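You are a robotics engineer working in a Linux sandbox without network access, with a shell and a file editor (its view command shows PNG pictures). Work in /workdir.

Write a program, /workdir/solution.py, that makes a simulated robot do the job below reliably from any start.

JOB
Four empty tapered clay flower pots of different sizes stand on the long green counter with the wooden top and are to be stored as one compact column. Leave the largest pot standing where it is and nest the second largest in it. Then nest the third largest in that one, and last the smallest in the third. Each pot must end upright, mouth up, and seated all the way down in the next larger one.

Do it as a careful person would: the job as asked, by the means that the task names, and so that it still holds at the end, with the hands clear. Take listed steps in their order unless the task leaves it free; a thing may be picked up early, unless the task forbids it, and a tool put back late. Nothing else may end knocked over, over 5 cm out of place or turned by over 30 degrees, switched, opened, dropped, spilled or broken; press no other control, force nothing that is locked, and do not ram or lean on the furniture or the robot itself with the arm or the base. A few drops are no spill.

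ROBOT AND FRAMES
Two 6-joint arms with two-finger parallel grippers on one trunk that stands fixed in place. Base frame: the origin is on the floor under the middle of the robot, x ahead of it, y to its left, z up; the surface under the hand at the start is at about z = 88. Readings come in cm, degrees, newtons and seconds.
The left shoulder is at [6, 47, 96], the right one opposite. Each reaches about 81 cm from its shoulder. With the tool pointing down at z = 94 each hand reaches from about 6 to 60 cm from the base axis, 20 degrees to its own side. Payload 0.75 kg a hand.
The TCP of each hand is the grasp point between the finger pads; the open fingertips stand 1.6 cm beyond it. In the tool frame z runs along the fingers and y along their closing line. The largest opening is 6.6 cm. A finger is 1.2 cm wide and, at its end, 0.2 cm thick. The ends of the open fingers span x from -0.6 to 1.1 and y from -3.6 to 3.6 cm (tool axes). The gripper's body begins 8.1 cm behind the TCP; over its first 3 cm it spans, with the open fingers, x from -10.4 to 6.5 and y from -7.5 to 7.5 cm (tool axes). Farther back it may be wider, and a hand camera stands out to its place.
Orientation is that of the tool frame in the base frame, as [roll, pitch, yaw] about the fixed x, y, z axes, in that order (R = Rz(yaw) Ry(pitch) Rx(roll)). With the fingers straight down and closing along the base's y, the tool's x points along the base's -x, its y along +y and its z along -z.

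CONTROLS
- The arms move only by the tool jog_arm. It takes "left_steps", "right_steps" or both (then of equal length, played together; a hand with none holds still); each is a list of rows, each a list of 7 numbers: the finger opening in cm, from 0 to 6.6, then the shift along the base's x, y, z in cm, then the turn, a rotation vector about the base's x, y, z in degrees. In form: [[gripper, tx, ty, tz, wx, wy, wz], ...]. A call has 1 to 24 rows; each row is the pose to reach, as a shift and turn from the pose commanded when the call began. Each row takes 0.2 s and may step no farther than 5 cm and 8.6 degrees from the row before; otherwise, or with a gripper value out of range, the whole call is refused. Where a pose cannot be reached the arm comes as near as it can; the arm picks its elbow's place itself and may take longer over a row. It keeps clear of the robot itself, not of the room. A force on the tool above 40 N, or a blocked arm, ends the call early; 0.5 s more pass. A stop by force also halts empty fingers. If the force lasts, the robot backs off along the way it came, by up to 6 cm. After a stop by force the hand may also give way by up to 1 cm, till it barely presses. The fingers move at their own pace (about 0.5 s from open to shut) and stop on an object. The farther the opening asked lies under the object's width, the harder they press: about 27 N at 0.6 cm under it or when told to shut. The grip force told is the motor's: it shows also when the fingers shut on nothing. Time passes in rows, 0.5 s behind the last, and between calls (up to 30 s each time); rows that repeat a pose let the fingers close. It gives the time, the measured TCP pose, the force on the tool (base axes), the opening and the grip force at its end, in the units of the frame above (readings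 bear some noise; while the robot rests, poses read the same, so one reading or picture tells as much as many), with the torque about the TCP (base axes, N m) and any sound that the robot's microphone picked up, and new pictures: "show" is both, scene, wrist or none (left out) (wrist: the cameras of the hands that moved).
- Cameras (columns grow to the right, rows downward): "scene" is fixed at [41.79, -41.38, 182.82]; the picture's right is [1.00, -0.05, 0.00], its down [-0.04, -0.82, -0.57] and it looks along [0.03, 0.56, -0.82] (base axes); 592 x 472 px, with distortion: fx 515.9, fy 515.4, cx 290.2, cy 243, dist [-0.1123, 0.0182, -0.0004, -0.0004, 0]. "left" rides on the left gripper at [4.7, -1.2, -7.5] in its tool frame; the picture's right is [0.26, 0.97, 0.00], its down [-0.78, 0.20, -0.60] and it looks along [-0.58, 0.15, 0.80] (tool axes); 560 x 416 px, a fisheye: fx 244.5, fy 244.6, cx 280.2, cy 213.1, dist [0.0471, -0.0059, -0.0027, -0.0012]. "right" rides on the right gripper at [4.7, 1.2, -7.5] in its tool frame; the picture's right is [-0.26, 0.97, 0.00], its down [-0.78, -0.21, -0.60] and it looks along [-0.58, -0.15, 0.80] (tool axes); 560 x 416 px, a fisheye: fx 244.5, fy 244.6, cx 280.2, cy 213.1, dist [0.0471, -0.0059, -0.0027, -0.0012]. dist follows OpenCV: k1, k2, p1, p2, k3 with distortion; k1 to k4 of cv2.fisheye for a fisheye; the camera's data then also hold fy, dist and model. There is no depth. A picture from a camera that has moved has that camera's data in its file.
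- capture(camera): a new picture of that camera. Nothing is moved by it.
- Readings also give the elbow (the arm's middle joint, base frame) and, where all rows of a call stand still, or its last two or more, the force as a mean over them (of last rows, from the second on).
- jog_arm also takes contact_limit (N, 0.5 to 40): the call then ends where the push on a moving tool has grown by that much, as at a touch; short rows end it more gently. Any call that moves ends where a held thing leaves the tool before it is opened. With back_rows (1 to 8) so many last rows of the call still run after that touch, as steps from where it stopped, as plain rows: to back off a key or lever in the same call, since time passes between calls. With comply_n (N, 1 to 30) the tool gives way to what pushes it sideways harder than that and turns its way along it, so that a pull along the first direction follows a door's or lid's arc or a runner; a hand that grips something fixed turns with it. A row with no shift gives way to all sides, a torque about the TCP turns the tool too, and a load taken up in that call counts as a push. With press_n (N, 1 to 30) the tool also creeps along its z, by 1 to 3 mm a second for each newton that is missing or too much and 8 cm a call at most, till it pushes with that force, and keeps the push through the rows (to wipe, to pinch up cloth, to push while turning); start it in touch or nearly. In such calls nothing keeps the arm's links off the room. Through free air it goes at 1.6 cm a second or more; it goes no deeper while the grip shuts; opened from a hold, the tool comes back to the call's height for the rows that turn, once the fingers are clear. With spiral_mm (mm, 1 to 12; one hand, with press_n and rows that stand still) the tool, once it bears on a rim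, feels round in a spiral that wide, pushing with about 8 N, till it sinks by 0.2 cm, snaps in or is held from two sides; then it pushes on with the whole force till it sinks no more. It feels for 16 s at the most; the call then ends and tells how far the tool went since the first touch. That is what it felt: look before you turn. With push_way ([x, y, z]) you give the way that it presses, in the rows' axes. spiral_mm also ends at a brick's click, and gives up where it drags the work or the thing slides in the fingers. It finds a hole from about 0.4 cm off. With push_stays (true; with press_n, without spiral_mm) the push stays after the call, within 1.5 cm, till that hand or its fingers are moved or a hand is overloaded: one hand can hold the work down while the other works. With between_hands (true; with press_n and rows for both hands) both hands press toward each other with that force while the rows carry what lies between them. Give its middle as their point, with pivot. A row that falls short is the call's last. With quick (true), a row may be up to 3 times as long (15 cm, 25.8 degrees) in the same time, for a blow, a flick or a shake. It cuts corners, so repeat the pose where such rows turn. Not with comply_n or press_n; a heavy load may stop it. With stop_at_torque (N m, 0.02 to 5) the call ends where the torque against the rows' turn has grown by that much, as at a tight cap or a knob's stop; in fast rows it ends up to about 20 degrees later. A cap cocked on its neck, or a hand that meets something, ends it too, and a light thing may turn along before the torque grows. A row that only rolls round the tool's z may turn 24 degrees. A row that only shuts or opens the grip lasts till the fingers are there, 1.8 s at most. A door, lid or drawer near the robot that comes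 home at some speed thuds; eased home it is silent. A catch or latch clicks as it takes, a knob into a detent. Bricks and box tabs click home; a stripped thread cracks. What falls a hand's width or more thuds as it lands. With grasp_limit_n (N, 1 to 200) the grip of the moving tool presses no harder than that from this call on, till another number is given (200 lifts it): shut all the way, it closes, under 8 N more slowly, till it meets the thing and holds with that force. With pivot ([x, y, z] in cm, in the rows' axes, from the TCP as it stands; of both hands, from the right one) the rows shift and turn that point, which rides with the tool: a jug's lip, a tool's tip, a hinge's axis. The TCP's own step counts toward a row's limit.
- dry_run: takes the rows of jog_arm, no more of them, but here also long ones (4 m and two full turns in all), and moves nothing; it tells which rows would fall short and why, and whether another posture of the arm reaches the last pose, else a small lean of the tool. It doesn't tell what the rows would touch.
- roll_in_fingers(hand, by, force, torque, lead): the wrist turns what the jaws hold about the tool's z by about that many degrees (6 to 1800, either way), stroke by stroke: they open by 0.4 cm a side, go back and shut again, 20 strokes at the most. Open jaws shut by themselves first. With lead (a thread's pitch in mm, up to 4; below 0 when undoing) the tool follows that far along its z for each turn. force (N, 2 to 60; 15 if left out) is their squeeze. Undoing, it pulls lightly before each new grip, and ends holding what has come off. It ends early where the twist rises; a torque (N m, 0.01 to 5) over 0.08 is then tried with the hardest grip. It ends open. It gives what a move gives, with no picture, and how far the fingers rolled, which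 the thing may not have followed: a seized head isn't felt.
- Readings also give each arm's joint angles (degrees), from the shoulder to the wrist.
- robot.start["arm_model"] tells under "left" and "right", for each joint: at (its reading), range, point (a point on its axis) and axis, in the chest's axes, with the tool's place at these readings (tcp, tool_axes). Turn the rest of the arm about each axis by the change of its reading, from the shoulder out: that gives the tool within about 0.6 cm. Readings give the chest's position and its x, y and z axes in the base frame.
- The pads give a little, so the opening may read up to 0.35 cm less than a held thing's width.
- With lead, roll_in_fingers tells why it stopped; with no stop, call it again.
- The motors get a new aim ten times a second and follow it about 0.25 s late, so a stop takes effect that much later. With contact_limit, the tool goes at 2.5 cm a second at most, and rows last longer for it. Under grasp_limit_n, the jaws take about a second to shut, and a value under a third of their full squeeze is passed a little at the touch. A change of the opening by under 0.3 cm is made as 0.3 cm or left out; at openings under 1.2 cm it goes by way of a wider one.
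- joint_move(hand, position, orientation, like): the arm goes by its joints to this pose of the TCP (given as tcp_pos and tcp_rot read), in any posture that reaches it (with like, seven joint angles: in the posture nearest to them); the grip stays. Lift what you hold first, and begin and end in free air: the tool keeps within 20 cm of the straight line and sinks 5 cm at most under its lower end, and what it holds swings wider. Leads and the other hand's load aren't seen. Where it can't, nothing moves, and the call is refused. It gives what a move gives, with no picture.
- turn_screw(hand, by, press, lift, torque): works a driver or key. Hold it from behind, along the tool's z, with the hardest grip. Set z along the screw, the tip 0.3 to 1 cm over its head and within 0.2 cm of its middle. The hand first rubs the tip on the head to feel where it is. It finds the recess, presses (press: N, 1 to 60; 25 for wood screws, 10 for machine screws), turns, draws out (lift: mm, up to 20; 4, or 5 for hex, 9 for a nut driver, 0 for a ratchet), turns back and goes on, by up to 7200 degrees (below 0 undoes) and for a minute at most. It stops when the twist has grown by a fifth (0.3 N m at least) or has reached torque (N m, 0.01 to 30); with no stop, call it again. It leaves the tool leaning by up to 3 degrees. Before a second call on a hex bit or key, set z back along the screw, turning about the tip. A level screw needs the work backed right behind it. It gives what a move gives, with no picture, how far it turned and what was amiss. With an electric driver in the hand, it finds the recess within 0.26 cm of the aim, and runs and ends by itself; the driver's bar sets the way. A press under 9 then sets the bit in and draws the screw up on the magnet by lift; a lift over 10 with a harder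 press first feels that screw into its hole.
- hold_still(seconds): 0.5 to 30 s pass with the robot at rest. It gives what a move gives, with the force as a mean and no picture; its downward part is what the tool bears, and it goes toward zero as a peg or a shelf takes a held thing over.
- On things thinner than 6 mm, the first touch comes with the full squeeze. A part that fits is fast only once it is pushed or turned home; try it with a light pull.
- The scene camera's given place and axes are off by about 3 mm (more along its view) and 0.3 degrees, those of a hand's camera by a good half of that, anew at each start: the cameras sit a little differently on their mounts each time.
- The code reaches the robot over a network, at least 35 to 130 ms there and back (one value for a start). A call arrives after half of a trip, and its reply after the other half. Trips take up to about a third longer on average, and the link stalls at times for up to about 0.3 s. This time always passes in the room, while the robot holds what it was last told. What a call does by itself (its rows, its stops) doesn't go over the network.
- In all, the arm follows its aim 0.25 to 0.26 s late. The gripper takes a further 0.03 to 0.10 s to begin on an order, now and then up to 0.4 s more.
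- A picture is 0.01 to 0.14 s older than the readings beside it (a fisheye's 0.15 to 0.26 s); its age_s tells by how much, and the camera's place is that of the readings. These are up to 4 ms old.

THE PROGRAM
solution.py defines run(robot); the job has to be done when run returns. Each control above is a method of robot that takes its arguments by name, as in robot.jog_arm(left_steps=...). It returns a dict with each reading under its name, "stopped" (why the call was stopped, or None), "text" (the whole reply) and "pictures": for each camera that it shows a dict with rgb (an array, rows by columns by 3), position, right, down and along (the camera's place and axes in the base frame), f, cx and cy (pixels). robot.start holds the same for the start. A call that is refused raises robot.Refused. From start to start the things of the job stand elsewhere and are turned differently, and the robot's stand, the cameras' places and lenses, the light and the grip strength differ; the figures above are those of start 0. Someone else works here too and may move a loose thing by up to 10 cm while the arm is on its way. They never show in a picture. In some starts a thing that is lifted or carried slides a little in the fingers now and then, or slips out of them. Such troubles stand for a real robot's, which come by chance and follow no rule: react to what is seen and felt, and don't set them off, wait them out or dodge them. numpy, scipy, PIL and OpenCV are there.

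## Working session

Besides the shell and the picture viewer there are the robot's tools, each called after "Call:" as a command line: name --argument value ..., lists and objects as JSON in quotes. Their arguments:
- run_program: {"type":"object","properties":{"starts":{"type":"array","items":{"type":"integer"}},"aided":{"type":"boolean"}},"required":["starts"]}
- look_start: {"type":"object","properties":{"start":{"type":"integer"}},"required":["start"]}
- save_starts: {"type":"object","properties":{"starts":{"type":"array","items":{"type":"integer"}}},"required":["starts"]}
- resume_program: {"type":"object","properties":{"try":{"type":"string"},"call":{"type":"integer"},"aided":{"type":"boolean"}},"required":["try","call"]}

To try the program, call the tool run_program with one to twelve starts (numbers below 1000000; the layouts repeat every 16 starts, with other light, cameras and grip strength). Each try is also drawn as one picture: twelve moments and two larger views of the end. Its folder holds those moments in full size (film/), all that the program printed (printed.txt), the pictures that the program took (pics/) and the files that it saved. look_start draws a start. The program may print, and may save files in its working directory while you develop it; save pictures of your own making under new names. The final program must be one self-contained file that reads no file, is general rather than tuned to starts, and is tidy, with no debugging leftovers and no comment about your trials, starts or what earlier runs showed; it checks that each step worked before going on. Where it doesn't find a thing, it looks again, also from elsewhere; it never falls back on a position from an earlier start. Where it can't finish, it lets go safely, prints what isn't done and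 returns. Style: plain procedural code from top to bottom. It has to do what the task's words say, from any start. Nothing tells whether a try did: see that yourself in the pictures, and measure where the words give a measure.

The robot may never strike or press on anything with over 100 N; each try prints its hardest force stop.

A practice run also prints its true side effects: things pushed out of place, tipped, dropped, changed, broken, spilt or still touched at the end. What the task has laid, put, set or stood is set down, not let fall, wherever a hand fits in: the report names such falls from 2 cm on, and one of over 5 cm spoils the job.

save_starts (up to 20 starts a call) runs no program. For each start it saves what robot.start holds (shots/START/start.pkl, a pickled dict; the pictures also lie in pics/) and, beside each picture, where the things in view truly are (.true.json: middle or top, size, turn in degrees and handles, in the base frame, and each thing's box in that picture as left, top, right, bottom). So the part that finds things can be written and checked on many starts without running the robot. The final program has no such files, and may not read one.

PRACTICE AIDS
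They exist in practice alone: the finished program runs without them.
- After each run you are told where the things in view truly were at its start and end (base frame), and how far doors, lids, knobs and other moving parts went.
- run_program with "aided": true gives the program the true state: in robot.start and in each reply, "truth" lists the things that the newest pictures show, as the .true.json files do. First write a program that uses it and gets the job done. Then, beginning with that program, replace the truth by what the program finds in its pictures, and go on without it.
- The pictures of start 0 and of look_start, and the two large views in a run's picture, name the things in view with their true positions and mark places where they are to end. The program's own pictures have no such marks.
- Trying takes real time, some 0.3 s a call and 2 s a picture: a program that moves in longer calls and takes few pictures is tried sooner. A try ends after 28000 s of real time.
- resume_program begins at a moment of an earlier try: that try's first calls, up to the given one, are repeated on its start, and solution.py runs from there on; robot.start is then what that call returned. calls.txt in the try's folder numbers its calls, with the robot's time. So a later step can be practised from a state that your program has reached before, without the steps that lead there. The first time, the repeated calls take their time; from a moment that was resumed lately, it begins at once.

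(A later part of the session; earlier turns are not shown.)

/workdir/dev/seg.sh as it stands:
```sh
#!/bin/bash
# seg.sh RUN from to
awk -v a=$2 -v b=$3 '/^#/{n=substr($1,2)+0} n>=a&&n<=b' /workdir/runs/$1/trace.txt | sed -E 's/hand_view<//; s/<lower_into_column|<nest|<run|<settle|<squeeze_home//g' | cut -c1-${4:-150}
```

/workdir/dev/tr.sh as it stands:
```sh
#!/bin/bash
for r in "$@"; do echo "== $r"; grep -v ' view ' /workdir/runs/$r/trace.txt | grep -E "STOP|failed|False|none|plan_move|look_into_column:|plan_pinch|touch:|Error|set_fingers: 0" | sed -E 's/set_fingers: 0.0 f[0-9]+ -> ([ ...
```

Call:
run_program --starts '[48,49,50,51,52,53,54,55,56,57,58,63]' --aided true

```text
start 48: the program ran to its end; ended at 343 s after 168 calls; force stops 0; side effects: clay pot tipped; picture: runs/036_start48/film.png
truly, at the start (base frame, cm): clay pot middle [38.8, 6.1, 92.0], turned 137.0 degrees; clay pot middle [67.5, -15.3, 91.1], turned -100.0 degrees; clay pot top [38.8, 6.1, 88.5], turned 137.0 degrees; clay pot middle [43.6, -11.6, 90.7], turned -49.0 degrees; clay pot top [67.5, -15.3, 88.5], turned -100.0 degrees; clay pot middle [58.9, 3.8, 92.9], turned 113.0 degrees; coffee mill crank middle [70.6, -18.8, 109.5], turned to 0.0 degrees (shut 0.0, open 360.0)
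truly, at the end (base frame, cm): clay pot middle [58.5, 3.5, 92.9], turned 154.0 degrees; clay pot top [58.5, 3.5, 88.5], turned 109.0 degrees; clay pot middle [64.7, 17.0, 91.2], turned -9.0 degrees; clay pot top [58.5, 3.5, 89.4], turned 154.0 degrees; clay pot middle [43.6, -11.6, 90.7], turned -49.0 degrees; clay pot top [64.7, 17.0, 93.8], turned -9.0 degrees; batter jug middle [41.9, 54.8, 93.0], turned 30.0 degrees; slice of bread middle [37.4, -63.0, 88.7]; kettle lid middle [60.1, -53.5, 109.5], turned to -0.0 degrees (shut 0.0, open 82.0); kettle switch middle [50.4, -58.7, 91.8], turned to 0.0 degrees (shut 0.0, open 14.0); kettle middle [60.0, -56.3, 99.4], turned -90.0 degrees; kettle base middle [60.0, -53.2, 89.1], turned -90.0 degrees; slice of bread middle [37.4, -78.0, 88.7]
truly, parts that move: coffee mill crank turns from 0 (shut) to 360 (open) degrees: 0 at the start, 0 to 0 on the way, 0 at the end; kettle lid turns from 0 (shut) to 82 (open) degrees: -0 at the start, -0 to -0 on the way, -0 at the end; Bougies drawer slides from 0 (shut) to 409 (open) mm: 0 at the start, 0 to 0 on the way, 0 at the end; kettle switch turns from 0 (shut) to 14 (open) degrees: 0 at the start, 0 to 0 on the way, 0 at the end; Bouchons drawer slides from 0 (shut) to 409 (open) mm: 0 at the start, 0 to 0 on the way, 0 at the end; Moules drawer slides from 0 (shut) to 409 (open) mm: 0 at the start, 0 to 0 on the way, 0 at the end
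Not done: the pot of 7 cm is not seated in the column.
Not done: the pot of 6 cm is not seated in the column.

start 49: the program ran to its end; ended at 186 s after 123 calls; force stops 0; side effects: none; picture: runs/036_start49/film.png
truly, at the start (base frame, cm): clay pot middle [29.2, -0.5, 92.0], turned 57.0 degrees; clay pot top [50.3, -6.0, 88.5], turned 122.0 degrees; clay pot middle [55.9, -26.6, 91.1], turned -19.0 degrees; clay pot top [29.2, -0.5, 88.5], turned 57.0 degrees; clay pot middle [36.6, -26.7, 90.7], turned 53.0 degrees; clay pot top [55.9, -26.6, 88.5], turned -19.0 degrees; batter jug middle [36.9, 39.8, 93.0], turned 30.0 degrees; waffle iron lid middle [47.8, 67.0, 98.0], turned to -0.0 degrees (shut 0.0, open 105.0); coffee mill crank middle [65.5, -33.8, 109.5], turned to 0.0 degrees (shut 0.0, open 360.0); waffle iron middle [49.5, 67.0, 92.7], turned -90.0 degrees; clay pot middle [50.3, -6.0, 92.9], turned 122.0 degrees; cream jug middle [62.6, 32.6, 94.0], turned 10.0 degrees
truly, at the end (base frame, cm): clay pot middle [49.8, -6.1, 92.9], turned 36.0 degrees; clay pot top [49.8, -6.1, 88.5], turned 126.0 degrees; clay pot middle [49.8, -6.1, 92.6], turned -9.0 degrees; clay pot top [49.8, -6.1, 89.4], turned 36.0 degrees; clay pot middle [49.8, -6.1, 93.9], turned 81.0 degrees; clay pot top [49.8, -6.1, 89.9], turned -9.0 degrees; batter jug middle [36.9, 39.8, 93.0], turned 30.0 degrees; waffle iron lid middle [47.8, 67.0, 98.0], turned to -0.0 degrees (shut 0.0, open 105.0); kettle lid middle [55.1, -68.5, 109.5], turned to -0.0 degrees (shut 0.0, open 82.0); waffle iron middle [49.5, 67.0, 92.7], turned -90.0 degrees; kettle switch middle [45.3, -73.7, 91.8], turned to 0.0 degrees (shut 0.0, open 14.0); kettle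 middle [55.0, -71.3, 99.4], turned -90.0 degrees; slice of bread middle [32.4, -78.0, 88.7]; kettle base middle [55.0, -68.2, 89.1], turned -90.0 degrees; cream jug middle [62.6, 32.6, 94.0], turned 10.0 degrees
truly, parts that move: waffle iron lid turns from 0 (shut) to 105 (open) degrees: -0 at the start, -0 to -0 on the way, -0 at the end; coffee mill crank turns from 0 (shut) to 360 (open) degrees: 0 at the start, 0 to 0 on the way, 0 at the end; kettle lid turns from 0 (shut) to 82 (open) degrees: -0 at the start, -0 to -0 on the way, -0 at the end; kettle switch turns from 0 (shut) to 14 (open) degrees: 0 at the start, 0 to 0 on the way, 0 at the end; Bougies drawer slides from 0 (shut) to 409 (open) mm: 0 at the start, 0 to 0 on the way, 0 at the end; Bouchons drawer slides from 0 (shut) to 409 (open) mm: 0 at the start, 0 to 0 on the way, 0 at the end; Moules drawer slides from 0 (shut) to 409 (open) mm: 0 at the start, 0 to 0 on the way, 0 at the end

start 50: the program ran to its end; ended at 224 s after 154 calls; force stops 0; side effects: none; picture: runs/036_start50/film.png
truly, at the start (base frame, cm): clay pot middle [34.2, 8.9, 92.0], turned 96.0 degrees; clay pot middle [65.6, -35.4, 91.1], turned -61.0 degrees; clay pot top [34.2, 8.9, 88.5], turned 96.0 degrees; clay pot middle [47.5, -32.4, 90.7], turned 107.0 degrees; clay pot top [65.6, -35.4, 88.5], turned -61.0 degrees; batter jug middle [41.9, 39.8, 93.0], turned 30.0 degrees; waffle iron lid middle [52.8, 67.0, 98.0], turned to -0.0 degrees (shut 0.0, open 105.0); waffle iron middle [54.5, 67.0, 92.7], turned -90.0 degrees; clay pot middle [53.8, -7.7, 92.9], turned 18.0 degrees; coffee mill crank middle [70.5, -33.8, 109.5], turned to 0.0 degrees (shut 0.0, open 360.0)
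truly, at the end (base frame, cm): clay pot middle [54.5, -7.6, 92.9], turned 57.0 degrees; clay pot top [54.5, -7.6, 88.5], turned 12.0 degrees; clay pot middle [54.5, -7.6, 92.6], turned -33.0 degrees; clay pot top [54.5, -7.7, 89.4], turned 57.0 degrees; clay pot middle [54.5, -7.6, 94.0], turned 102.0 degrees; clay pot top [54.5, -7.6, 89.9], turned -33.0 degrees; batter jug middle [41.9, 39.8, 93.0], turned 30.0 degrees; waffle iron lid middle [52.8, 67.0, 98.0], turned to -0.0 degrees (shut 0.0, open 105.0); kettle lid middle [60.1, -68.5, 109.5], turned to -0.0 degrees (shut 0.0, open 82.0); waffle iron middle [54.5, 67.0, 92.7], turned -90.0 degrees; slice of bread middle [37.4, -78.0, 88.7]; kettle switch middle [50.3, -73.7, 91.8], turned to 0.0 degrees (shut 0.0, open 14.0); kettle middle [60.0, -71.3, 99.4], turned -90.0 degrees; coffee mill crank middle [70.5, -33.8, 109.5], turned to 0.0 degrees (shut 0.0, open 360.0)
truly, parts that move: waffle iron lid turns from 0 (shut) to 105 (open) degrees: -0 at the start, -0 to -0 on the way, -0 at the end; coffee mill crank turns from 0 (shut) to 360 (open) degrees: 0 at the start, 0 to 0 on the way, 0 at the end; Bougies drawer slides from 0 (shut) to 409 (open) mm: 0 at the start, 0 to 0 on the way, 0 at the end; Moules drawer slides from 0 (shut) to 409 (open) mm: 0 at the start, 0 to 0 on the way, 0 at the end; Bouchons drawer slides from 0 (shut) to 409 (open) mm: 0 at the start, 0 to 0 on the way, 0 at the end; Serviettes drawer slides from 0 (shut) to 409 (open) mm: 0 at the start, 0 to 0 on the way, 0 at the end; waffle iron switch turns from 0 (shut) to 48 (open) degrees: 0 at the start, 0 to 0 on the way, 0 at the end; kettle lid turns from 0 (shut) to 82 (open) degrees: -0 at the start, -0 to -0 on the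 way, -0 at the end

start 51: the program ran to its end; ended at 216 s after 136 calls; force stops 0; side effects: none; picture: runs/036_start51/film.png
truly, at the start (base frame, cm): clay pot middle [33.1, 22.0, 92.0], turned 67.0 degrees; clay pot middle [58.7, -25.7, 91.1], turned -40.0 degrees; clay pot top [33.1, 22.0, 88.5], turned 67.0 degrees; clay pot middle [32.8, -5.9, 90.7], turned -20.0 degrees; clay pot top [58.7, -25.7, 88.5], turned -40.0 degrees; clay pot middle [48.1, -1.5, 92.9], turned -179.0 degrees; coffee mill crank middle [65.5, -23.8, 109.5], turned to 0.0 degrees (shut 0.0, open 360.0)
truly, at the end (base frame, cm): clay pot middle [47.6, -0.9, 92.9], turned 51.0 degrees; clay pot top [47.6, -0.9, 88.5], turned -174.0 degrees; clay pot middle [47.6, -0.9, 92.6], turned -39.0 degrees; clay pot top [47.6, -0.9, 89.4], turned 51.0 degrees; clay pot middle [47.6, -1.0, 94.0], turned 6.0 degrees; clay pot top [47.6, -0.9, 89.9], turned -39.0 degrees; kettle lid middle [55.1, -58.5, 109.5], turned to -0.0 degrees (shut 0.0, open 82.0); kettle switch middle [45.3, -63.7, 91.8], turned to 0.0 degrees (shut 0.0, open 14.0); slice of bread middle [32.4, -68.0, 88.7]; kettle middle [55.0, -61.3, 99.4], turned -90.0 degrees; kettle base middle [55.0, -58.2, 89.1], turned -90.0 degrees; cream jug middle [62.6, 42.6, 94.0], turned 10.0 degrees; slice of bread middle [32.4, -83.0, 88.7]; coffee mill crank middle [65.5, -23.8, 109.5], turned to 0.0 degrees (shut 0.0, open 360.0)
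truly, parts that move: coffee mill crank turns from 0 (shut) to 360 (open) degrees: 0 at the start, 0 to 0 on the way, 0 at the end; waffle iron lid turns from 0 (shut) to 105 (open) degrees: -0 at the start, -0 to -0 on the way, -0 at the end; kettle lid turns from 0 (shut) to 82 (open) degrees: -0 at the start, -0 to -0 on the way, -0 at the end; Bougies drawer slides from 0 (shut) to 409 (open) mm: 0 at the start, 0 to 0 on the way, 0 at the end; Moules drawer slides from 0 (shut) to 409 (open) mm: 0 at the start, 0 to 0 on the way, 0 at the end; Bouchons drawer slides from 0 (shut) to 409 (open) mm: 0 at the start, 0 to 0 on the way, 0 at the end; kettle switch turns from 0 (shut) to 14 (open) degrees: 0 at the start, 0 to 0 on the way, 0 at the end; Serviettes drawer slides from 0 (shut) to 409 (open) mm: 0 at the start, 0 to 0 on the way, 0 at the end

start 52: the program ran to its end; ended at 231 s after 148 calls; force stops 0; side effects: none; picture: runs/036_start52/film.png
truly, at the start (base frame, cm): clay pot middle [33.7, 1.9, 92.0], turned -3.0 degrees; clay pot middle [66.2, -16.6, 91.1], turned -90.0 degrees; clay pot top [33.7, 1.9, 88.5], turned -3.0 degrees; clay pot middle [40.4, -10.9, 90.7], turned 79.0 degrees; clay pot top [66.2, -16.6, 88.5], turned -90.0 degrees; batter jug middle [41.9, 44.8, 93.0], turned 30.0 degrees; clay pot middle [52.5, 0.2, 92.9], turned 113.0 degrees; waffle iron lid middle [52.8, 72.0, 98.0], turned to -0.0 degrees (shut 0.0, open 105.0); coffee mill crank middle [70.5, -28.8, 109.5], turned to 0.0 degrees (shut 0.0, open 360.0); waffle iron middle [54.5, 72.0, 92.7], turned -90.0 degrees
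truly, at the end (base frame, cm): clay pot middle [53.1, 1.2, 92.9], turned 19.0 degrees; clay pot top [53.1, 1.2, 88.5], turned 109.0 degrees; clay pot middle [53.1, 1.2, 92.6], turned -71.0 degrees; clay pot top [53.1, 1.2, 89.4], turned 19.0 degrees; clay pot middle [53.1, 1.2, 94.0], turned 64.0 degrees; clay pot top [53.1, 1.2, 89.9], turned -71.0 degrees; batter jug middle [41.9, 44.8, 93.0], turned 30.0 degrees; kettle lid middle [60.1, -63.5, 109.5], turned to -0.0 degrees (shut 0.0, open 82.0); slice of bread middle [37.4, -73.0, 88.7]; kettle switch middle [50.3, -68.7, 91.8], turned to 0.0 degrees (shut 0.0, open 14.0); waffle iron lid middle [52.8, 72.0, 98.0], turned to -0.0 degrees (shut 0.0, open 105.0); kettle middle [60.0, -66.3, 99.4], turned -90.0 degrees; kettle base middle [60.0, -63.2, 89.1], turned -90.0 degrees; waffle iron middle [54.5, 72.0, 92.7], turned -90.0 degrees
truly, parts that move: waffle iron lid turns from 0 (shut) to 105 (open) degrees: -0 at the start, -0 to -0 on the way, -0 at the end; coffee mill crank turns from 0 (shut) to 360 (open) degrees: 0 at the start, 0 to 0 on the way, 0 at the end; kettle lid turns from 0 (shut) to 82 (open) degrees: -0 at the start, -0 to -0 on the way, -0 at the end; Bougies drawer slides from 0 (shut) to 409 (open) mm: 0 at the start, 0 to 0 on the way, 0 at the end; Bouchons drawer slides from 0 (shut) to 409 (open) mm: 0 at the start, 0 to 0 on the way, 0 at the end; Serviettes drawer slides from 0 (shut) to 409 (open) mm: 0 at the start, 0 to 0 on the way, 0 at the end; kettle switch turns from 0 (shut) to 14 (open) degrees: 0 at the start, 0 to 0 on the way, 0 at the end

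start 53: the program ran to its end; ended at 252 s after 160 calls; force stops 0; side effects: none; picture: runs/036_start53/film.png
truly, at the start (base frame, cm): clay pot middle [36.6, 15.0, 92.0], turned 40.0 degrees; clay pot middle [57.0, -12.5, 91.1], turned 159.0 degrees; clay pot top [36.6, 15.0, 88.5], turned 40.0 degrees; clay pot middle [38.8, -5.9, 90.7], turned 25.0 degrees; clay pot top [57.0, -12.5, 88.5], turned 159.0 degrees; clay pot middle [54.9, 0.4, 92.9], turned -89.0 degrees
truly, at the end (base frame, cm): clay pot middle [54.2, 0.6, 92.9], turned 53.0 degrees; clay pot top [54.2, 0.6, 88.5], turned -82.0 degrees; clay pot middle [54.2, 0.6, 92.6], turned 143.0 degrees; clay pot top [54.1, 0.6, 89.4], turned 53.0 degrees; clay pot middle [54.2, 0.6, 93.8], turned 8.0 degrees; clay pot top [54.2, 0.6, 89.9], turned 143.0 degrees; batter jug middle [41.9, 54.8, 93.0], turned 30.0 degrees; slice of bread middle [37.4, -63.0, 88.7]; kettle lid middle [60.1, -53.5, 109.5], turned to -0.0 degrees (shut 0.0, open 82.0); kettle switch middle [50.3, -58.7, 91.8], turned to 0.0 degrees (shut 0.0, open 14.0); kettle middle [60.0, -56.3, 99.4], turned -90.0 degrees; kettle base middle [60.0, -53.2, 89.1], turned -90.0 degrees; slice of bread middle [37.4, -78.0, 88.7]
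truly, parts that move: coffee mill crank turns from 0 (shut) to 360 (open) degrees: 0 at the start, 0 to 0 on the way, 0 at the end; kettle lid turns from 0 (shut) to 82 (open) degrees: -0 at the start, -0 to -0 on the way, -0 at the end; Bougies drawer slides from 0 (shut) to 409 (open) mm: 0 at the start, 0 to 0 on the way, 0 at the end; Bouchons drawer slides from 0 (shut) to 409 (open) mm: 0 at the start, 0 to 0 on the way, 0 at the end; kettle switch turns from 0 (shut) to 14 (open) degrees: 0 at the start, 0 to 0 on the way, 0 at the end; Moules drawer slides from 0 (shut) to 409 (open) mm: 0 at the start, 0 to 0 on the way, 0 at the end

start 54: the program ran to its end; ended at 211 s after 137 calls; force stops 0; side effects: none; picture: runs/036_start54/film.png
truly, at the start (base frame, cm): clay pot middle [33.6, 0.7, 92.0], turned 96.0 degrees; clay pot middle [64.3, -35.3, 91.1], turned -152.0 degrees; clay pot top [33.6, 0.7, 88.5], turned 96.0 degrees; clay pot middle [49.3, -19.8, 90.7], turned 27.0 degrees; clay pot top [64.3, -35.3, 88.5], turned -152.0 degrees; batter jug middle [41.9, 44.8, 93.0], turned 30.0 degrees; waffle iron lid middle [52.8, 72.0, 98.0], turned to -0.0 degrees (shut 0.0, open 105.0); clay pot middle [59.2, -5.1, 92.9], turned 173.0 degrees; waffle iron middle [54.5, 72.0, 92.7], turned -90.0 degrees; coffee mill crank middle [70.5, -28.8, 109.5], turned to 0.0 degrees (shut 0.0, open 360.0)
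truly, at the end (base frame, cm): clay pot middle [58.9, -4.8, 92.9], turned 85.0 degrees; clay pot top [58.9, -4.8, 88.5], turned 175.0 degrees; clay pot middle [58.8, -4.8, 92.6], turned -140.0 degrees; clay pot top [58.8, -4.8, 89.4], turned 85.0 degrees; clay pot middle [58.9, -4.8, 94.0], turned -5.0 degrees; clay pot top [58.8, -4.8, 89.9], turned -140.0 degrees; batter jug middle [41.9, 44.8, 93.0], turned 30.0 degrees; kettle lid middle [60.1, -63.5, 109.5], turned to -0.0 degrees (shut 0.0, open 82.0); slice of bread middle [37.4, -73.0, 88.7]; kettle switch middle [50.3, -68.7, 91.8], turned to 0.0 degrees (shut 0.0, open 14.0); waffle iron lid middle [52.8, 72.0, 98.0], turned to -0.0 degrees (shut 0.0, open 105.0); kettle middle [60.0, -66.3, 99.4], turned -90.0 degrees; waffle iron middle [54.5, 72.0, 92.7], turned -90.0 degrees; kettle base middle [60.0, -63.2, 89.1], turned -90.0 degrees
truly, parts that move: waffle iron lid turns from 0 (shut) to 105 (open) degrees: -0 at the start, -0 to -0 on the way, -0 at the end; coffee mill crank turns from 0 (shut) to 360 (open) degrees: 0 at the start, 0 to 0 on the way, 0 at the end; Bougies drawer slides from 0 (shut) to 409 (open) mm: 0 at the start, 0 to 0 on the way, 0 at the end; kettle lid turns from 0 (shut) to 82 (open) degrees: -0 at the start, -0 to -0 on the way, -0 at the end; Moules drawer slides from 0 (shut) to 409 (open) mm: 0 at the start, 0 to 0 on the way, 0 at the end; Bouchons drawer slides from 0 (shut) to 409 (open) mm: 0 at the start, 0 to 0 on the way, 0 at the end; kettle switch turns from 0 (shut) to 14 (open) degrees: 0 at the start, 0 to 0 on the way, 0 at the end

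start 55: the program ran to its end; ended at 204 s after 132 calls; force stops 0; side effects: none; picture: runs/036_start55/film.png
truly, at the start (base frame, cm): clay pot middle [37.6, -3.9, 92.0], turned -115.0 degrees; clay pot middle [63.9, -33.9, 91.1], turned -96.0 degrees; clay pot top [37.6, -3.9, 88.5], turned -115.0 degrees; clay pot middle [36.1, -21.4, 90.7], turned -45.0 degrees; clay pot top [63.9, -33.9, 88.5], turned -96.0 degrees; batter jug middle [41.9, 39.8, 93.0], turned 30.0 degrees; clay pot middle [50.7, -10.3, 92.9], turned 92.0 degrees; waffle iron lid middle [52.8, 67.0, 98.0], turned to -0.0 degrees (shut 0.0, open 105.0); waffle iron middle [54.5, 67.0, 92.7], turned -90.0 degrees; coffee mill crank middle [70.5, -33.8, 109.5], turned to 0.0 degrees (shut 0.0, open 360.0)
truly, at the end (base frame, cm): clay pot middle [51.1, -10.5, 92.9], turned -102.0 degrees; clay pot top [51.1, -10.5, 88.5], turned 78.0 degrees; clay pot middle [51.1, -10.5, 92.6], turned -102.0 degrees; clay pot top [51.1, -10.5, 89.4], turned -102.0 degrees; clay pot middle [51.1, -10.5, 94.0], turned -57.0 degrees; clay pot top [51.2, -10.5, 89.9], turned -102.0 degrees; batter jug middle [41.9, 39.8, 93.0], turned 30.0 degrees; waffle iron lid middle [52.8, 67.0, 98.0], turned to -0.0 degrees (shut 0.0, open 105.0); kettle lid middle [60.1, -68.5, 109.5], turned to -0.0 degrees (shut 0.0, open 82.0); waffle iron middle [54.5, 67.0, 92.7], turned -90.0 degrees; slice of bread middle [37.4, -78.0, 88.7]; kettle switch middle [50.3, -73.7, 91.8], turned to 0.0 degrees (shut 0.0, open 14.0); kettle middle [60.0, -71.3, 99.4], turned -90.0 degrees; coffee mill crank middle [70.5, -33.8, 109.5], turned to 0.0 degrees (shut 0.0, open 360.0)
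truly, parts that move: waffle iron lid turns from 0 (shut) to 105 (open) degrees: -0 at the start, -0 to -0 on the way, -0 at the end; coffee mill crank turns from 0 (shut) to 360 (open) degrees: 0 at the start, 0 to 0 on the way, 0 at the end; Bougies drawer slides from 0 (shut) to 409 (open) mm: 0 at the start, 0 to 0 on the way, 0 at the end; Moules drawer slides from 0 (shut) to 409 (open) mm: 0 at the start, 0 to 0 on the way, 0 at the end; Bouchons drawer slides from 0 (shut) to 409 (open) mm: 0 at the start, 0 to 0 on the way, 0 at the end; waffle iron switch turns from 0 (shut) to 48 (open) degrees: 0 at the start, 0 to 0 on the way, 0 at the end; kettle lid turns from 0 (shut) to 82 (open) degrees: -0 at the start, -0 to -0 on the way, -0 at the end; kettle switch turns from 0 (shut) to 14 (open) degrees: 0 at the start, 0 to 0 on the way, 0 at the end

start 56: the program ran to its end; ended at 223 s after 147 calls; force stops 0; side effects: none; picture: runs/036_start56/film.png
truly, at the start (base frame, cm): clay pot middle [32.8, 4.8, 92.0], turned -7.0 degrees; clay pot top [46.6, -5.0, 88.5], turned 82.0 degrees; clay pot middle [50.2, -28.8, 91.1], turned 179.0 degrees; clay pot top [32.8, 4.8, 88.5], turned -7.0 degrees; clay pot middle [36.1, -31.2, 90.7], turned -96.0 degrees; clay pot top [50.2, -28.8, 88.5], turned 179.0 degrees; batter jug middle [36.9, 39.8, 93.0], turned 30.0 degrees; waffle iron lid middle [47.8, 67.0, 98.0], turned to -0.0 degrees (shut 0.0, open 105.0); waffle iron switch middle [38.3, 73.0, 91.2], turned to 0.0 degrees (shut 0.0, open 48.0); coffee mill crank middle [65.5, -33.8, 109.5], turned to 0.0 degrees (shut 0.0, open 360.0); clay pot middle [46.6, -5.0, 92.9], turned 82.0 degrees; waffle iron middle [49.5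, 67.0, 92.7], turned -90.0 degrees; cream jug middle [62.6, 32.6, 94.0], turned 10.0 degrees
truly, at the end (base frame, cm): clay pot middle [47.0, -5.5, 92.9], turned -54.0 degrees; clay pot top [47.0, -5.5, 88.5], turned 81.0 degrees; clay pot middle [47.0, -5.5, 92.6], turned 171.0 degrees; clay pot top [47.0, -5.5, 89.4], turned -54.0 degrees; clay pot middle [47.0, -5.5, 93.9], turned -99.0 degrees; clay pot top [47.0, -5.5, 89.9], turned 171.0 degrees; batter jug middle [36.9, 39.8, 93.0], turned 30.0 degrees; waffle iron lid middle [47.8, 67.0, 98.0], turned to -0.0 degrees (shut 0.0, open 105.0); kettle lid middle [55.1, -68.5, 109.5], turned to -0.0 degrees (shut 0.0, open 82.0); waffle iron switch middle [38.3, 73.0, 91.2], turned to 0.0 degrees (shut 0.0, open 48.0); waffle iron middle [49.5, 67.0, 92.7], turned -90.0 degrees; kettle switch middle [45.3, -73.7, 91.8], turned to 0.0 degrees (shut 0.0, open 14.0); coffee mill crank middle [65.5, -33.8, 109.5], turned to 0.0 degrees (shut 0.0, open 360.0); kettle middle [55.0, -71.3, 99.4], turned -90.0 degrees; slice of bread middle [32.4, -78.0, 88.7]; kettle base middle [55.0, -68.2, 89.1], turned -90.0 degrees
truly, parts that move: waffle iron lid turns from 0 (shut) to 105 (open) degrees: -0 at the start, -0 to -0 on the way, -0 at the end; waffle iron switch turns from 0 (shut) to 48 (open) degrees: 0 at the start, 0 to 0 on the way, 0 at the end; coffee mill crank turns from 0 (shut) to 360 (open) degrees: 0 at the start, 0 to 0 on the way, 0 at the end; Bougies drawer slides from 0 (shut) to 409 (open) mm: 0 at the start, 0 to 0 on the way, 0 at the end; kettle lid turns from 0 (shut) to 82 (open) degrees: -0 at the start, -0 to -0 on the way, -0 at the end; Bouchons drawer slides from 0 (shut) to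 409 (open) mm: 0 at the start, 0 to 0 on the way, 0 at the end; Moules drawer slides from 0 (shut) to 409 (open) mm: 0 at the start, 0 to 0 on the way, 0 at the end; Serviettes drawer slides from 0 (shut) to 409 (open) mm: 0 at the start, 0 to 0 on the way, 0 at the end

start 57: the program ran to its end; ended at 319 s after 203 calls; force stops 0; side effects: none; picture: runs/036_start57/film.png
truly, at the start (base frame, cm): clay pot middle [28.4, 22.9, 92.0], turned -5.0 degrees; clay pot middle [59.9, -18.3, 91.1], turned 87.0 degrees; clay pot top [28.4, 22.9, 88.5], turned -5.0 degrees; clay pot middle [36.5, -1.6, 90.7], turned 126.0 degrees; clay pot top [59.9, -18.3, 88.5], turned 87.0 degrees; clay pot middle [54.0, 6.4, 92.9], turned -35.0 degrees; coffee mill crank middle [65.5, -13.8, 109.5], turned to 0.0 degrees (shut 0.0, open 360.0)
truly, at the end (base frame, cm): clay pot middle [53.5, 6.5, 92.9], turned -40.0 degrees; clay pot top [53.5, 6.5, 88.5], turned -40.0 degrees; clay pot middle [53.5, 6.5, 92.6], turned 95.0 degrees; clay pot top [53.5, 6.5, 89.4], turned -40.0 degrees; clay pot middle [53.5, 6.5, 94.0], turned 95.0 degrees; clay pot top [53.5, 6.6, 89.9], turned 95.0 degrees; kettle lid middle [55.6, -48.4, 109.5], turned to -0.0 degrees (shut 0.0, open 82.0); slice of bread middle [32.4, -58.0, 88.7]; kettle switch middle [44.9, -50.9, 91.8], turned to 0.0 degrees (shut 0.0, open 14.0); kettle middle [54.9, -51.1, 99.4], turned -105.0 degrees; slice of bread middle [32.4, -73.0, 88.7]; kettle base middle [55.2, -48.0, 89.1], turned -92.0 degrees; cream jug middle [62.6, 52.6, 94.0], turned 10.0 degrees
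truly, parts that move: coffee mill crank turns from 0 (shut) to 360 (open) degrees: 0 at the start, 0 to 0 on the way, 0 at the end; Bouchons drawer slides from 0 (shut) to 409 (open) mm: 0 at the start, 0 to 0 on the way, 0 at the end; kettle lid turns from 0 (shut) to 82 (open) degrees: -0 at the start, -0 to -0 on the way, -0 at the end; kettle switch turns from 0 (shut) to 14 (open) degrees: 0 at the start, 0 to 0 on the way, 0 at the end; Bougies drawer slides from 0 (shut) to 409 (open) mm: 0 at the start, 0 to 0 on the way, 0 at the end; Moules drawer slides from 0 (shut) to 409 (open) mm: 0 at the start, 0 to 0 on the way, 0 at the end

start 58: the program ran to its end; ended at 431 s after 245 calls; force stops 0; side effects: clay pot tipped; clay pot was dropped, not set down; picture: runs/036_start58/film.png
truly, at the start (base frame, cm): clay pot middle [42.0, 9.2, 92.0], turned -125.0 degrees; clay pot middle [72.7, -15.3, 91.1], turned 154.0 degrees; clay pot top [42.0, 9.2, 88.5], turned -125.0 degrees; clay pot middle [55.8, -15.9, 90.7], turned 131.0 degrees; clay pot top [72.7, -15.3, 88.5], turned 154.0 degrees; clay pot middle [60.0, 5.7, 92.9], turned -175.0 degrees
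truly, at the end (base frame, cm): clay pot middle [60.0, 5.7, 92.9], turned -119.0 degrees; clay pot middle [60.0, 5.7, 92.6], turned 106.0 degrees; clay pot middle [17.9, -6.4, 7.0], turned 78.0 degrees; slice of bread middle [42.4, -58.0, 88.7]; batter jug middle [46.9, 59.8, 93.0], turned 30.0 degrees; kettle switch middle [55.3, -53.7, 91.8], turned to 0.0 degrees (shut 0.0, open 14.0); kettle lid middle [65.1, -48.5, 109.5], turned to -0.0 degrees (shut 0.0, open 82.0); slice of bread middle [42.4, -73.0, 88.7]; kettle middle [65.0, -51.3, 99.4], turned -90.0 degrees; kettle base middle [65.0, -48.2, 89.1], turned -90.0 degrees
truly, parts that move: kettle lid turns from 0 (shut) to 82 (open) degrees: -0 at the start, -0 to -0 on the way, -0 at the end; coffee mill crank turns from 0 (shut) to 360 (open) degrees: 0 at the start, 0 to 0 on the way, 0 at the end; kettle switch turns from 0 (shut) to 14 (open) degrees: 0 at the start, 0 to 0 on the way, 0 at the end; Bougies drawer slides from 0 (shut) to 409 (open) mm: 0 at the start, 0 to 0 on the way, 0 at the end; Bouchons drawer slides from 0 (shut) to 409 (open) mm: 0 at the start, 0 to 0 on the way, 0 at the end; Moules drawer slides from 0 (shut) to 409 (open) mm: 0 at the start, 0 to 0 on the way, 0 at the end
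Not done: the pot of 6 cm is not seated in the column.

start 63: the program ran to its end; ended at 166 s after 111 calls; force stops 0; side effects: none; picture: runs/036_start63/film.png
truly, at the start (base frame, cm): clay pot middle [32.3, 6.8, 92.0], turned 70.0 degrees; clay pot top [45.5, -12.3, 88.5], turned -23.0 degrees; clay pot middle [68.2, -17.5, 91.1], turned -28.0 degrees; clay pot top [32.3, 6.8, 88.5], turned 70.0 degrees; clay pot middle [32.6, -18.0, 90.7], turned 6.0 degrees; clay pot top [68.2, -17.5, 88.5], turned -28.0 degrees; batter jug middle [36.9, 39.8, 93.0], turned 30.0 degrees; clay pot middle [45.5, -12.3, 92.9], turned -23.0 degrees; waffle iron lid middle [47.8, 67.0, 98.0], turned to -0.0 degrees (shut 0.0, open 105.0); waffle iron middle [49.5, 67.0, 92.7], turned -90.0 degrees; coffee mill crank middle [65.5, -33.8, 109.5], turned to 0.0 degrees (shut 0.0, open 360.0); cream jug middle [62.6, 32.6, 94.0], turned 10.0 degrees
truly, at the end (base frame, cm): clay pot middle [45.9, -12.4, 92.9], turned 59.0 degrees; clay pot top [45.9, -12.4, 88.5], turned -31.0 degrees; clay pot middle [45.9, -12.4, 92.6], turned -31.0 degrees; clay pot top [45.9, -12.4, 89.4], turned 59.0 degrees; clay pot middle [45.9, -12.4, 94.0], turned -31.0 degrees; clay pot top [45.9, -12.4, 89.9], turned -31.0 degrees; batter jug middle [36.9, 39.8, 93.0], turned 30.0 degrees; waffle iron lid middle [47.8, 67.0, 98.0], turned to -0.0 degrees (shut 0.0, open 105.0); kettle lid middle [55.1, -68.5, 109.5], turned to -0.0 degrees (shut 0.0, open 82.0); waffle iron middle [49.5, 67.0, 92.7], turned -90.0 degrees; kettle switch middle [45.3, -73.7, 91.8], turned to 0.0 degrees (shut 0.0, open 14.0); kettle middle [55.0, -71.3, 99.4], turned -90.0 degrees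; slice of bread middle [32.4, -78.0, 88.7]; coffee mill crank middle [65.5, -33.8, 109.5], turned to 0.0 degrees (shut 0.0, open 360.0); kettle base middle [55.0, -68.2, 89.1], turned -90.0 degrees; cream jug middle [62.6, 32.6, 94.0], turned 10.0 degrees
truly, parts that move: waffle iron lid turns from 0 (shut) to 105 (open) degrees: -0 at the start, -0 to -0 on the way, -0 at the end; coffee mill crank turns from 0 (shut) to 360 (open) degrees: 0 at the start, 0 to 0 on the way, 0 at the end; Bougies drawer slides from 0 (shut) to 409 (open) mm: 0 at the start, 0 to 0 on the way, 0 at the end; Moules drawer slides from 0 (shut) to 409 (open) mm: 0 at the start, 0 to 0 on the way, 0 at the end; Bouchons drawer slides from 0 (shut) to 409 (open) mm: 0 at the start, 0 to 0 on the way, 0 at the end; Serviettes drawer slides from 0 (shut) to 409 (open) mm: 0 at the start, 0 to 0 on the way, 0 at the end; waffle iron switch turns from 0 (shut) to 48 (open) degrees: 0 at the start, 0 to 0 on the way, 0 at the end; kettle lid turns from 0 (shut) to 82 (open) degrees: -0 at the start, -0 to -0 on the way, -0 at the end
```

```bash
cd /workdir && python dev/sm.py 036; bash dev/tr.sh 036_start48 036_start58
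```

```text
036_start48 L0 9:92.9 7:91.2(out t180) 6:90.7(out t0) col 0.5cm -4deg pinches 6 moves 13 {'slip': 2, 'sightF': 8, 'followF': 2, 'pinchF': 10, 'none': 1} Not done: the pot of 7 cm is not seated in the column. Not done: the pot of 6 cm
036_start49 L1 9:92.9 7:92.6 6:93.9 col 0.5cm 4deg pinches 6 moves 3  
036_start50 L2 9:92.9 7:92.6 6:94.0 col 0.7cm -6deg pinches 8 moves 3  
036_start51 L3 9:92.9 7:92.6 6:94.0 col 0.8cm 5deg pinches 6 moves 3  
036_start52 L4 9:92.9 7:92.6 6:94.0 col 1.2cm -4deg pinches 9 moves 3 {'sightF': 1} 
036_start53 L5 9:92.9 7:92.6 6:93.8 col 0.7cm 7deg pinches 9 moves 3  
036_start54 L6 9:92.9 7:92.6 6:94.0 col 0.4cm 2deg pinches 7 moves 3  
036_start55 L7 9:92.9 7:92.6 6:94.0 col 0.4cm -14deg pinches 8 moves 3  
036_start56 L8 9:92.9 7:92.6 6:93.9 col 0.6cm -1deg pinches 8 moves 4 {'slip': 1, 'followF': 1, 'travelF': 1} 
036_start57 L9 9:92.9 7:92.6 6:94.0 col 0.5cm -5deg pinches 11 moves 5 {'pinchF': 1} 
036_start58 L10 9:92.9 7:92.6 6:7.0(out t78) col 0.0cm 11deg pinches 9 moves 5 {'slip': 1, 'followF': 1, 'none': 1} Not done: the pot of 6 cm is not seated in the column.
036_start63 L15 9:92.9 7:92.6 6:94.0 col 0.4cm -8deg pinches 6 moves 3  
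== 036_start48
#9 plan_pinch: left c17 t45 h-24
w0.9@-24 w0.47@-6 w0.43@-6 
#31 plan_move: 9.0 left t48 s-1 o3.0 c17 h-54>-51 nest True goal [58.8 3.9 98.7]
w0.43@-54 
#52 STOP stopped in row 4 (left hand): the held thing left the tool; the commanded pose is now the measured one | stopped in row 4 (left hand): the he
#52 reach: failed miss [-0.0 0.3 2.8] lower_into_column
#55 follow: False
#59 look_into_column: 9.0 -1.02 true [0.0 0.0 -0.9] col [58.5 3.5]y109 t0 dyaw 0
#59 plan_move: 7.0 right t51 s1 o3.0 c8 h30>54 nest False goal [42.0 4.0 94.3]
w0.78@30 
#79 touch: miss [0.0 0.1 0.4] F [2 1 -3] set_down
#82 plan_move: 7.0 left t48 s-1 o3.0 c17 h-54>-51 nest True goal [59.0 3.3 97.3]
w0.4@-54 
#99 STOP stopped in row 4 (left hand): the held thing left the tool; the commanded pose is now the measured one | stopped in row 4 (left hand): the he
#99 reach: failed miss [0.5 7.3 -0.1] lower_into_column
#102 follow: False
#109 look_into_column: 7.0 none true [6.2 13.5 -3.5] col [58.5 3.5]y109 t180 dyaw 17
#110 plan_move: 7.0 left t90 s-0 o6.6 c27 h-20>-168 nest False goal [33.0 13.4 91.5]
#114 sight: False
#114 close_in: False
#115 pinch: False
#115 pick: False
#116 plan_move: 7.0 left t105 s-0 o6.6 c31 h-22>-169 nest False goal [33.0 13.4 91.5]
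#119 sight: False
#119 close_in: False
#120 pinch: False
#120 pick: False
#120 plan_move: 7.0 left t120 s-0 o6.6 c21 h-40>30 nest False goal [38.7 15.5 91.5]
#124 close_in: False
#125 pinch: False
#125 pick: False
#125 plan_move: 7.0 left t105 s-0 o6.6 c25 h-21>49 nest False goal [38.0 16.3 91.5]
#128 close_in: False
#129 pinch: False
#129 pick: False
#129 plan_move: 7.0 left t135 s-0 o6.6 c66 h1>1 nest False goal [39.1 14.1 91.5]
#136 sight: False
#136 close_in: False
#137 pinch: False
#137 pick: False
#138 plan_move: 7.0 left t90 s-0 o6.6 c33 h-20>-167 nest False goal [33.0 13.3 91.5]
#142 sight: False
#142 close_in: False
#143 pinch: False
#143 pick: False
#144 plan_move: 7.0 left t90 s-0 o6.6 c39 h-22>-169 nest False goal [33.0 13.4 91.5]
#147 sight: False
#147 close_in: False
#148 pinch: False
#148 pick: False
#149 plan_move: 7.0 left t105 s-0 o6.6 c43 h-21>-169 nest False goal [33.0 13.4 91.5]
#152 sight: False
#152 close_in: False
#153 pinch: False
#153 pick: False
#153 plan_move: 7.0 left t120 s-0 o6.6 c27 h-39>31 nest False goal [38.6 15.6 91.5]
#158 sight: False
#158 close_in: False
#159 pinch: False
#159 pick: False
#160 plan_move: 7.0 left t90 s-0 o6.6 c45 h-21>-169 nest False goal [33.0 13.4 91.5]
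#163 sight: False
#163 close_in: False
#164 pinch: False
#164 pick: False
#164 nest: False
== 036_start58
#9 plan_pinch: left c16 t45 h-54
w0.47@-54 w0.43@-54 
#23 touch: miss [0.0 0.0 -0.0] F [8 -8 4] feel_flat
#26 plan_move: 9.0 left t48 s-1 o3.0 c17 h-48>-54 nest True goal [60.3 5.6 98.9]
w0.4@-48 
#58 touch: miss [-0.1 -0.1 -0.1] F [-6 6 -5] lower_into_column
#63 look_into_column: 9.0 -0.87 true [0.0 0.0 -0.9] col [60.0 5.7]y-164 t0 dyaw 0
#63 plan_move: 7.0 right t66 s1 o3.0 c17 h42>12 nest False goal [42.0 4.0 94.3]
w0.68@42 
#103 touch: miss [-0.0 -0.0 0.2] F [-4 -13 -4] set_down
#105 plan_move: 7.0 left t48 s-1 o3.0 c17 h-54>-54 nest True goal [60.3 5.4 97.6]
w0.76@-54 w0.4@-36 
#140 touch: miss [-0.1 -0.1 0.2] F [-7 5 -5] lower_into_column
#145 look_into_column: 7.0 -1.35 true [0.0 0.0 -2.1] col [60.0 5.7]y-164 t0 dyaw 0
#145 plan_move: 6.0 right t24 s1 o3.0 c4 h48>48 nest False goal [38.0 -6.0 93.4]
w0.72@48 
#172 touch: miss [-0.1 -0.1 -0.0] F [-2 -3 -5] set_down
#174 plan_move: 6.0 left t45 s-1 o3.0 c17 h-60>-54 nest True goal [60.3 5.5 96.3]
w0.61@-60 w0.43@-72 
#196 STOP stopped in row 6 (left hand): the held thing left the tool; the commanded pose is now the measured one | heard: thud stopped in row 6 (left 
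#196 reach: failed miss [0.1 0.0 0.5] pick
#199 follow: False
#199 pick: False
#242 look_into_column: 6.0 none
```

```bash
cd /workdir && bash dev/seg.sh 036_start48 82 111 230 | grep -v "^     fit 11 look" | cut -c1-230 | head -50; echo ======; bash dev/seg.sh 036_start58 172 204 230
```

```text
#82 plan_move: 7.0 left t48 s-1 o3.0 c17 h-54>-51 nest True goal [59.0 3.3 97.3]
#87 view 152 close_in<pinch tcp [34.8 8.6 99.5] open 3.01  11:[58.5 3.5 92.9]t0y109 9:[58.5 3.5 92.9]t0y154 7:[41.7 4.0 91.1]t0y-85 6:[43.6 -11.6 90.7]t0y-49
     fit 7 sight<close_in<pinch at [42.24 3.72 93.91] d [0.17 -0.42 -0.39] ax [0.2 -0.4] m 0.98 n 67 0.0s
#90 view 158 close_in<pinch tcp [39.2 2.4 97.9] open 3.01  11:[58.5 3.5 92.9]t0y109 9:[58.5 3.5 92.9]t0y154 7:[41.7 4.0 91.1]t0y-85 6:[43.6 -11.6 90.7]t0y-49
     fit 7 sight<close_in<pinch at [42.18 3.76 93.92] d [-0.07 0.07 -0.02] ax [-0.3 0.2] m 0.98 n 117 0.1s
#91 close_in: True
#92 view 162 adjust<pinch tcp [39.0 2.3 94.9] open 3.01  11:[58.5 3.5 92.9]t0y109 9:[58.5 3.5 92.9]t0y154 7:[41.7 4.0 91.1]t0y-85 6:[43.6 -11.6 90.7]t0y-49
     fit 7 sight<adjust<pinch at [42.13 3.78 93.96] d [-0.04 0.00 0.05] ax [1.1 -0.3] m 0.95 n 86 0.1s
#93 set_fingers: 0.0 f200 -> 0.4 lean [-0.7 -1.7 0.7] az -54
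#93 pinch: True
#94 view 165 scene_view<note_moves<note_moves   11:[58.5 3.5 92.9]t0y109 9:[58.5 3.5 92.9]t0y154 7:[41.4 4.0 91.2]t3y-78 6:[43.6 -11.6 90.7]t0y-49
#94 find_pots: 7:[42.1 3.8]inf 11:[58.1 4.0]1.31 6:[43.3 -11.0]1.25
#96 view 168 pick tcp [39.1 2.4 96.4] open 0.4  11:[58.5 3.5 92.9]t0y109 9:[58.5 3.5 92.9]t0y154 7:[41.3 4.1 92.6]t3y-77 6:[43.6 -11.6 90.7]t0y-49
     fit 7 follow<pick at [41.85 3.75 95.42] d [-0.27 -0.19 -0.05] ax [2.1 -3.1] m 0.95 n 53 0.1s
#96 pick: True
#98 view 172 check tcp [55.9 12.8 107.2] open 0.37  11:[58.5 3.5 92.9]t0y109 9:[58.5 3.5 92.9]t0y154 7:[58.3 14.0 102.4]t11y-74 6:[43.6 -11.6 90.7]t0y-49
     fit 7 follow<check at [58.70 14.15 105.29] d [-0.03 -0.04 -1.00] ax [1.7 11.5] m 0.94 n 70 0.1s
     fit 11 sight<check at [58.88 2.70 97.80] d [-0.17 -0.59 0.29] ax [-1.0 1.1] m 0.98 n 62 0.1s
#99 STOP stopped in row 4 (left hand): the held thing left the tool; the commanded pose is now the measured one | stopped in row 4 (left hand): the held thing left the tool; the commanded pose is now the measured one drive<drive<r
#99 reach: failed miss [0.5 7.3 -0.1] lower_into_column
#100 view 177 check tcp [55.6 9.2 107.7] open 0.0  11:[58.5 3.5 92.9]t0y109 9:[58.5 3.5 92.9]t0y154 7:[64.7 17.0 91.2]t180y-9 6:[43.6 -11.6 90.7]t0y-49
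#101 set_fingers: 1.3 f200 -> 1.3 lean [-0.7 -0.8 0.7] az -51
#102 follow: False
#105 view 184 look_into_column tcp [54.8 6.4 105.8] open 3.01  11:[58.5 3.5 92.9]t0y109 9:[58.5 3.5 92.9]t0y154 7:[64.7 17.0 91.2]t180y-9 6:[43.6 -11.6 90.7]t0y-49
#105 find_rim: [-1.40 0.26]
     fit 11 sight<look_into_column at [59.05 3.33 97.52] d [0.27 0.51 -0.13] ax [0.1 -0.3] m 1.00 n 93 0.1s
#107 view 189 look_into_column tcp [54.2 7.3 108.1] open 3.01  11:[58.5 3.5 92.9]t0y109 9:[58.5 3.5 92.9]t0y154 7:[64.7 17.0 91.2]t180y-9 6:[43.6 -11.6 90.7]t0y-49
#107 find_rim: [-1.35 0.30]
     fit 11 sight<look_into_column at [59.05 3.31 97.39] d [-0.01 0.01 -0.15] ax [0.1 -0.2] m 1.00 n 94 0.1s
#109 view 194 look_into_column tcp [56.2 5.4 104.1] open 3.01  11:[58.5 3.5 92.9]t0y109 9:[58.5 3.5 92.9]t0y154 7:[64.7 17.0 91.2]t180y-9 6:[43.6 -11.6 90.7]t0y-49
#109 find_rim: [-1.40 0.25]
     fit 11 sight<look_into_column at [58.98 3.28 97.52] d [-0.08 -0.01 0.12] ax [-0.2 0.2] m 1.00 n 89 0.1s
#109 look_into_column: 7.0 none true [6.2 13.5 -3.5] col [58.5 3.5]y109 t180 dyaw 17
#109 settle: None
#110 view 197 scene_view<search   11:[58.5 3.5 92.9]t0y109 9:[58.5 3.5 92.9]t0y154 7:[64.7 17.0 91.2]t180y-9 6:[43.6 -11.6 90.7]t0y-49
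#110 find_pots: 6:[43.3 -11.1]1.27 11:[58.0 4.0]1.08 7L-98:[64.3 17.8]0.85
#110 plan_move: 7.0 left t90 s-0 o6.6 c27 h-20>-168 nest False goal [33.0 13.4 91.5]
======
#172 touch: miss [-0.1 -0.1 -0.0] F [-2 -3 -5] set_down
#173 set_fingers: 1.62 f200 -> 1.62 lean [0.5 -0.8 -5.3] az 48
#174 plan_move: 6.0 left t45 s-1 o3.0 c17 h-60>-54 nest True goal [60.3 5.5 96.3]
#180 view 333 close_in<pinch tcp [31.6 -0.8 98.6] open 2.95  11:[60.0 5.7 92.9]t0y-164 9:[60.0 5.7 92.9]t0y-119 7:[60.0 5.7 92.6]t0y106 6:[37.4 -5.8 90.7]t0y131
     fit 6 sight<close_in<pinch at [37.47 -5.94 93.42] d [-0.40 0.16 0.02] ax [0.8 -0.2] m 0.95 n 55 0.1s
#182 view 337 close_in<pinch tcp [34.6 -6.8 97.5] open 2.95  11:[60.0 5.7 92.9]t0y-164 9:[60.0 5.7 92.9]t0y-119 7:[60.0 5.7 92.6]t0y106 6:[37.4 -5.8 90.7]t0y131
     fit 6 sight<close_in<pinch at [37.67 -5.78 93.50] d [0.16 0.17 0.02] ax [-0.3 0.2] m 0.98 n 101 0.1s
#183 close_in: True
#184 view 341 adjust<pinch tcp [35.0 -6.5 94.4] open 2.95  11:[60.0 5.7 92.9]t0y-164 9:[60.0 5.7 92.9]t0y-119 7:[60.0 5.7 92.6]t0y106 6:[37.4 -5.8 90.7]t0y131
     fit 6 sight<adjust<pinch at [37.63 -5.81 93.55] d [-0.01 -0.04 0.06] ax [0.4 -0.3] m 1.00 n 87 0.1s
#185 set_fingers: 0.0 f200 -> 0.61 lean [1.2 -0.4 -1.5] az -60
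#187 view 345 adjust<pinch tcp [35.1 -6.5 94.5] open 3.02  11:[60.0 5.7 92.9]t0y-164 9:[60.0 5.7 92.9]t0y-119 7:[60.0 5.7 92.6]t0y106 6:[37.5 -5.6 90.7]t0y133
     fit 6 sight<adjust<pinch at [37.78 -5.68 93.54] d [0.14 0.13 -0.02] ax [0.3 -0.2] m 0.98 n 89 0.1s
#191 view 353 adjust<pinch tcp [34.9 -5.7 94.2] open 3.02  11:[60.0 5.7 92.9]t0y-164 9:[60.0 5.7 92.9]t0y-119 7:[60.0 5.7 92.6]t0y106 6:[37.5 -5.6 90.7]t0y133
     fit 6 sight<adjust<pinch at [37.65 -5.61 93.55] d [-0.14 0.07 -0.00] ax [-0.1 0.2] m 0.99 n 74 0.1s
#193 view 357 adjust<pinch tcp [34.9 -5.9 94.4] open 3.02  11:[60.0 5.7 92.9]t0y-164 9:[60.0 5.7 92.9]t0y-119 7:[60.0 5.7 92.6]t0y106 6:[37.5 -5.6 90.7]t0y133
     fit 6 sight<adjust<pinch at [37.68 -5.60 93.51] d [0.03 0.01 -0.03] ax [0.2 -0.5] m 0.99 n 87 0.1s
#194 set_fingers: 0.0 f200 -> 0.43 lean [1.1 -0.9 -1.3] az -72
#194 pinch: True
#195 view 360 scene_view<note_moves<note_moves   11:[60.0 5.7 92.9]t0y-164 9:[60.0 5.7 92.9]t0y-119 7:[60.0 5.7 92.6]t0y106 6:[37.5 -5.6 90.8]t2y135
#195 find_pots: 6:[37.7 -5.6]inf 11:[60.4 7.8]1.18
#196 STOP stopped in row 6 (left hand): the held thing left the tool; the commanded pose is now the measured one | heard: thud stopped in row 6 (left hand): the held thing left the tool; the commanded pose is now the measured one 
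#196 reach: failed miss [0.1 0.0 0.5] pick
#197 view 363 pick tcp [35.0 -5.8 97.1] open 0.0  11:[60.0 5.7 92.9]t0y-164 9:[60.0 5.7 92.9]t0y-119 7:[60.0 5.7 92.6]t0y106 6:[18.2 -6.3 7.2]t72y81
#198 set_fingers: 1.3 f200 -> 1.3 lean [1.1 -0.9 -1.3] az -72
#199 follow: False
#199 pick: False
#200 view 367 scene_view<search   11:[60.0 5.7 92.9]t0y-164 9:[60.0 5.7 92.9]t0y-119 7:[60.0 5.7 92.6]t0y106 6:[17.9 -6.4 7.0]t78y78
#200 find_pots: 11:[60.3 7.7]1.27
#203 view 372 scene_view<search   9:[60.0 5.7 92.9]t0y-119 7:[60.0 5.7 92.6]t0y106 6:[17.9 -6.4 7.0]t78y78
#203 find_pots: 11:[60.3 7.8]1.20
```

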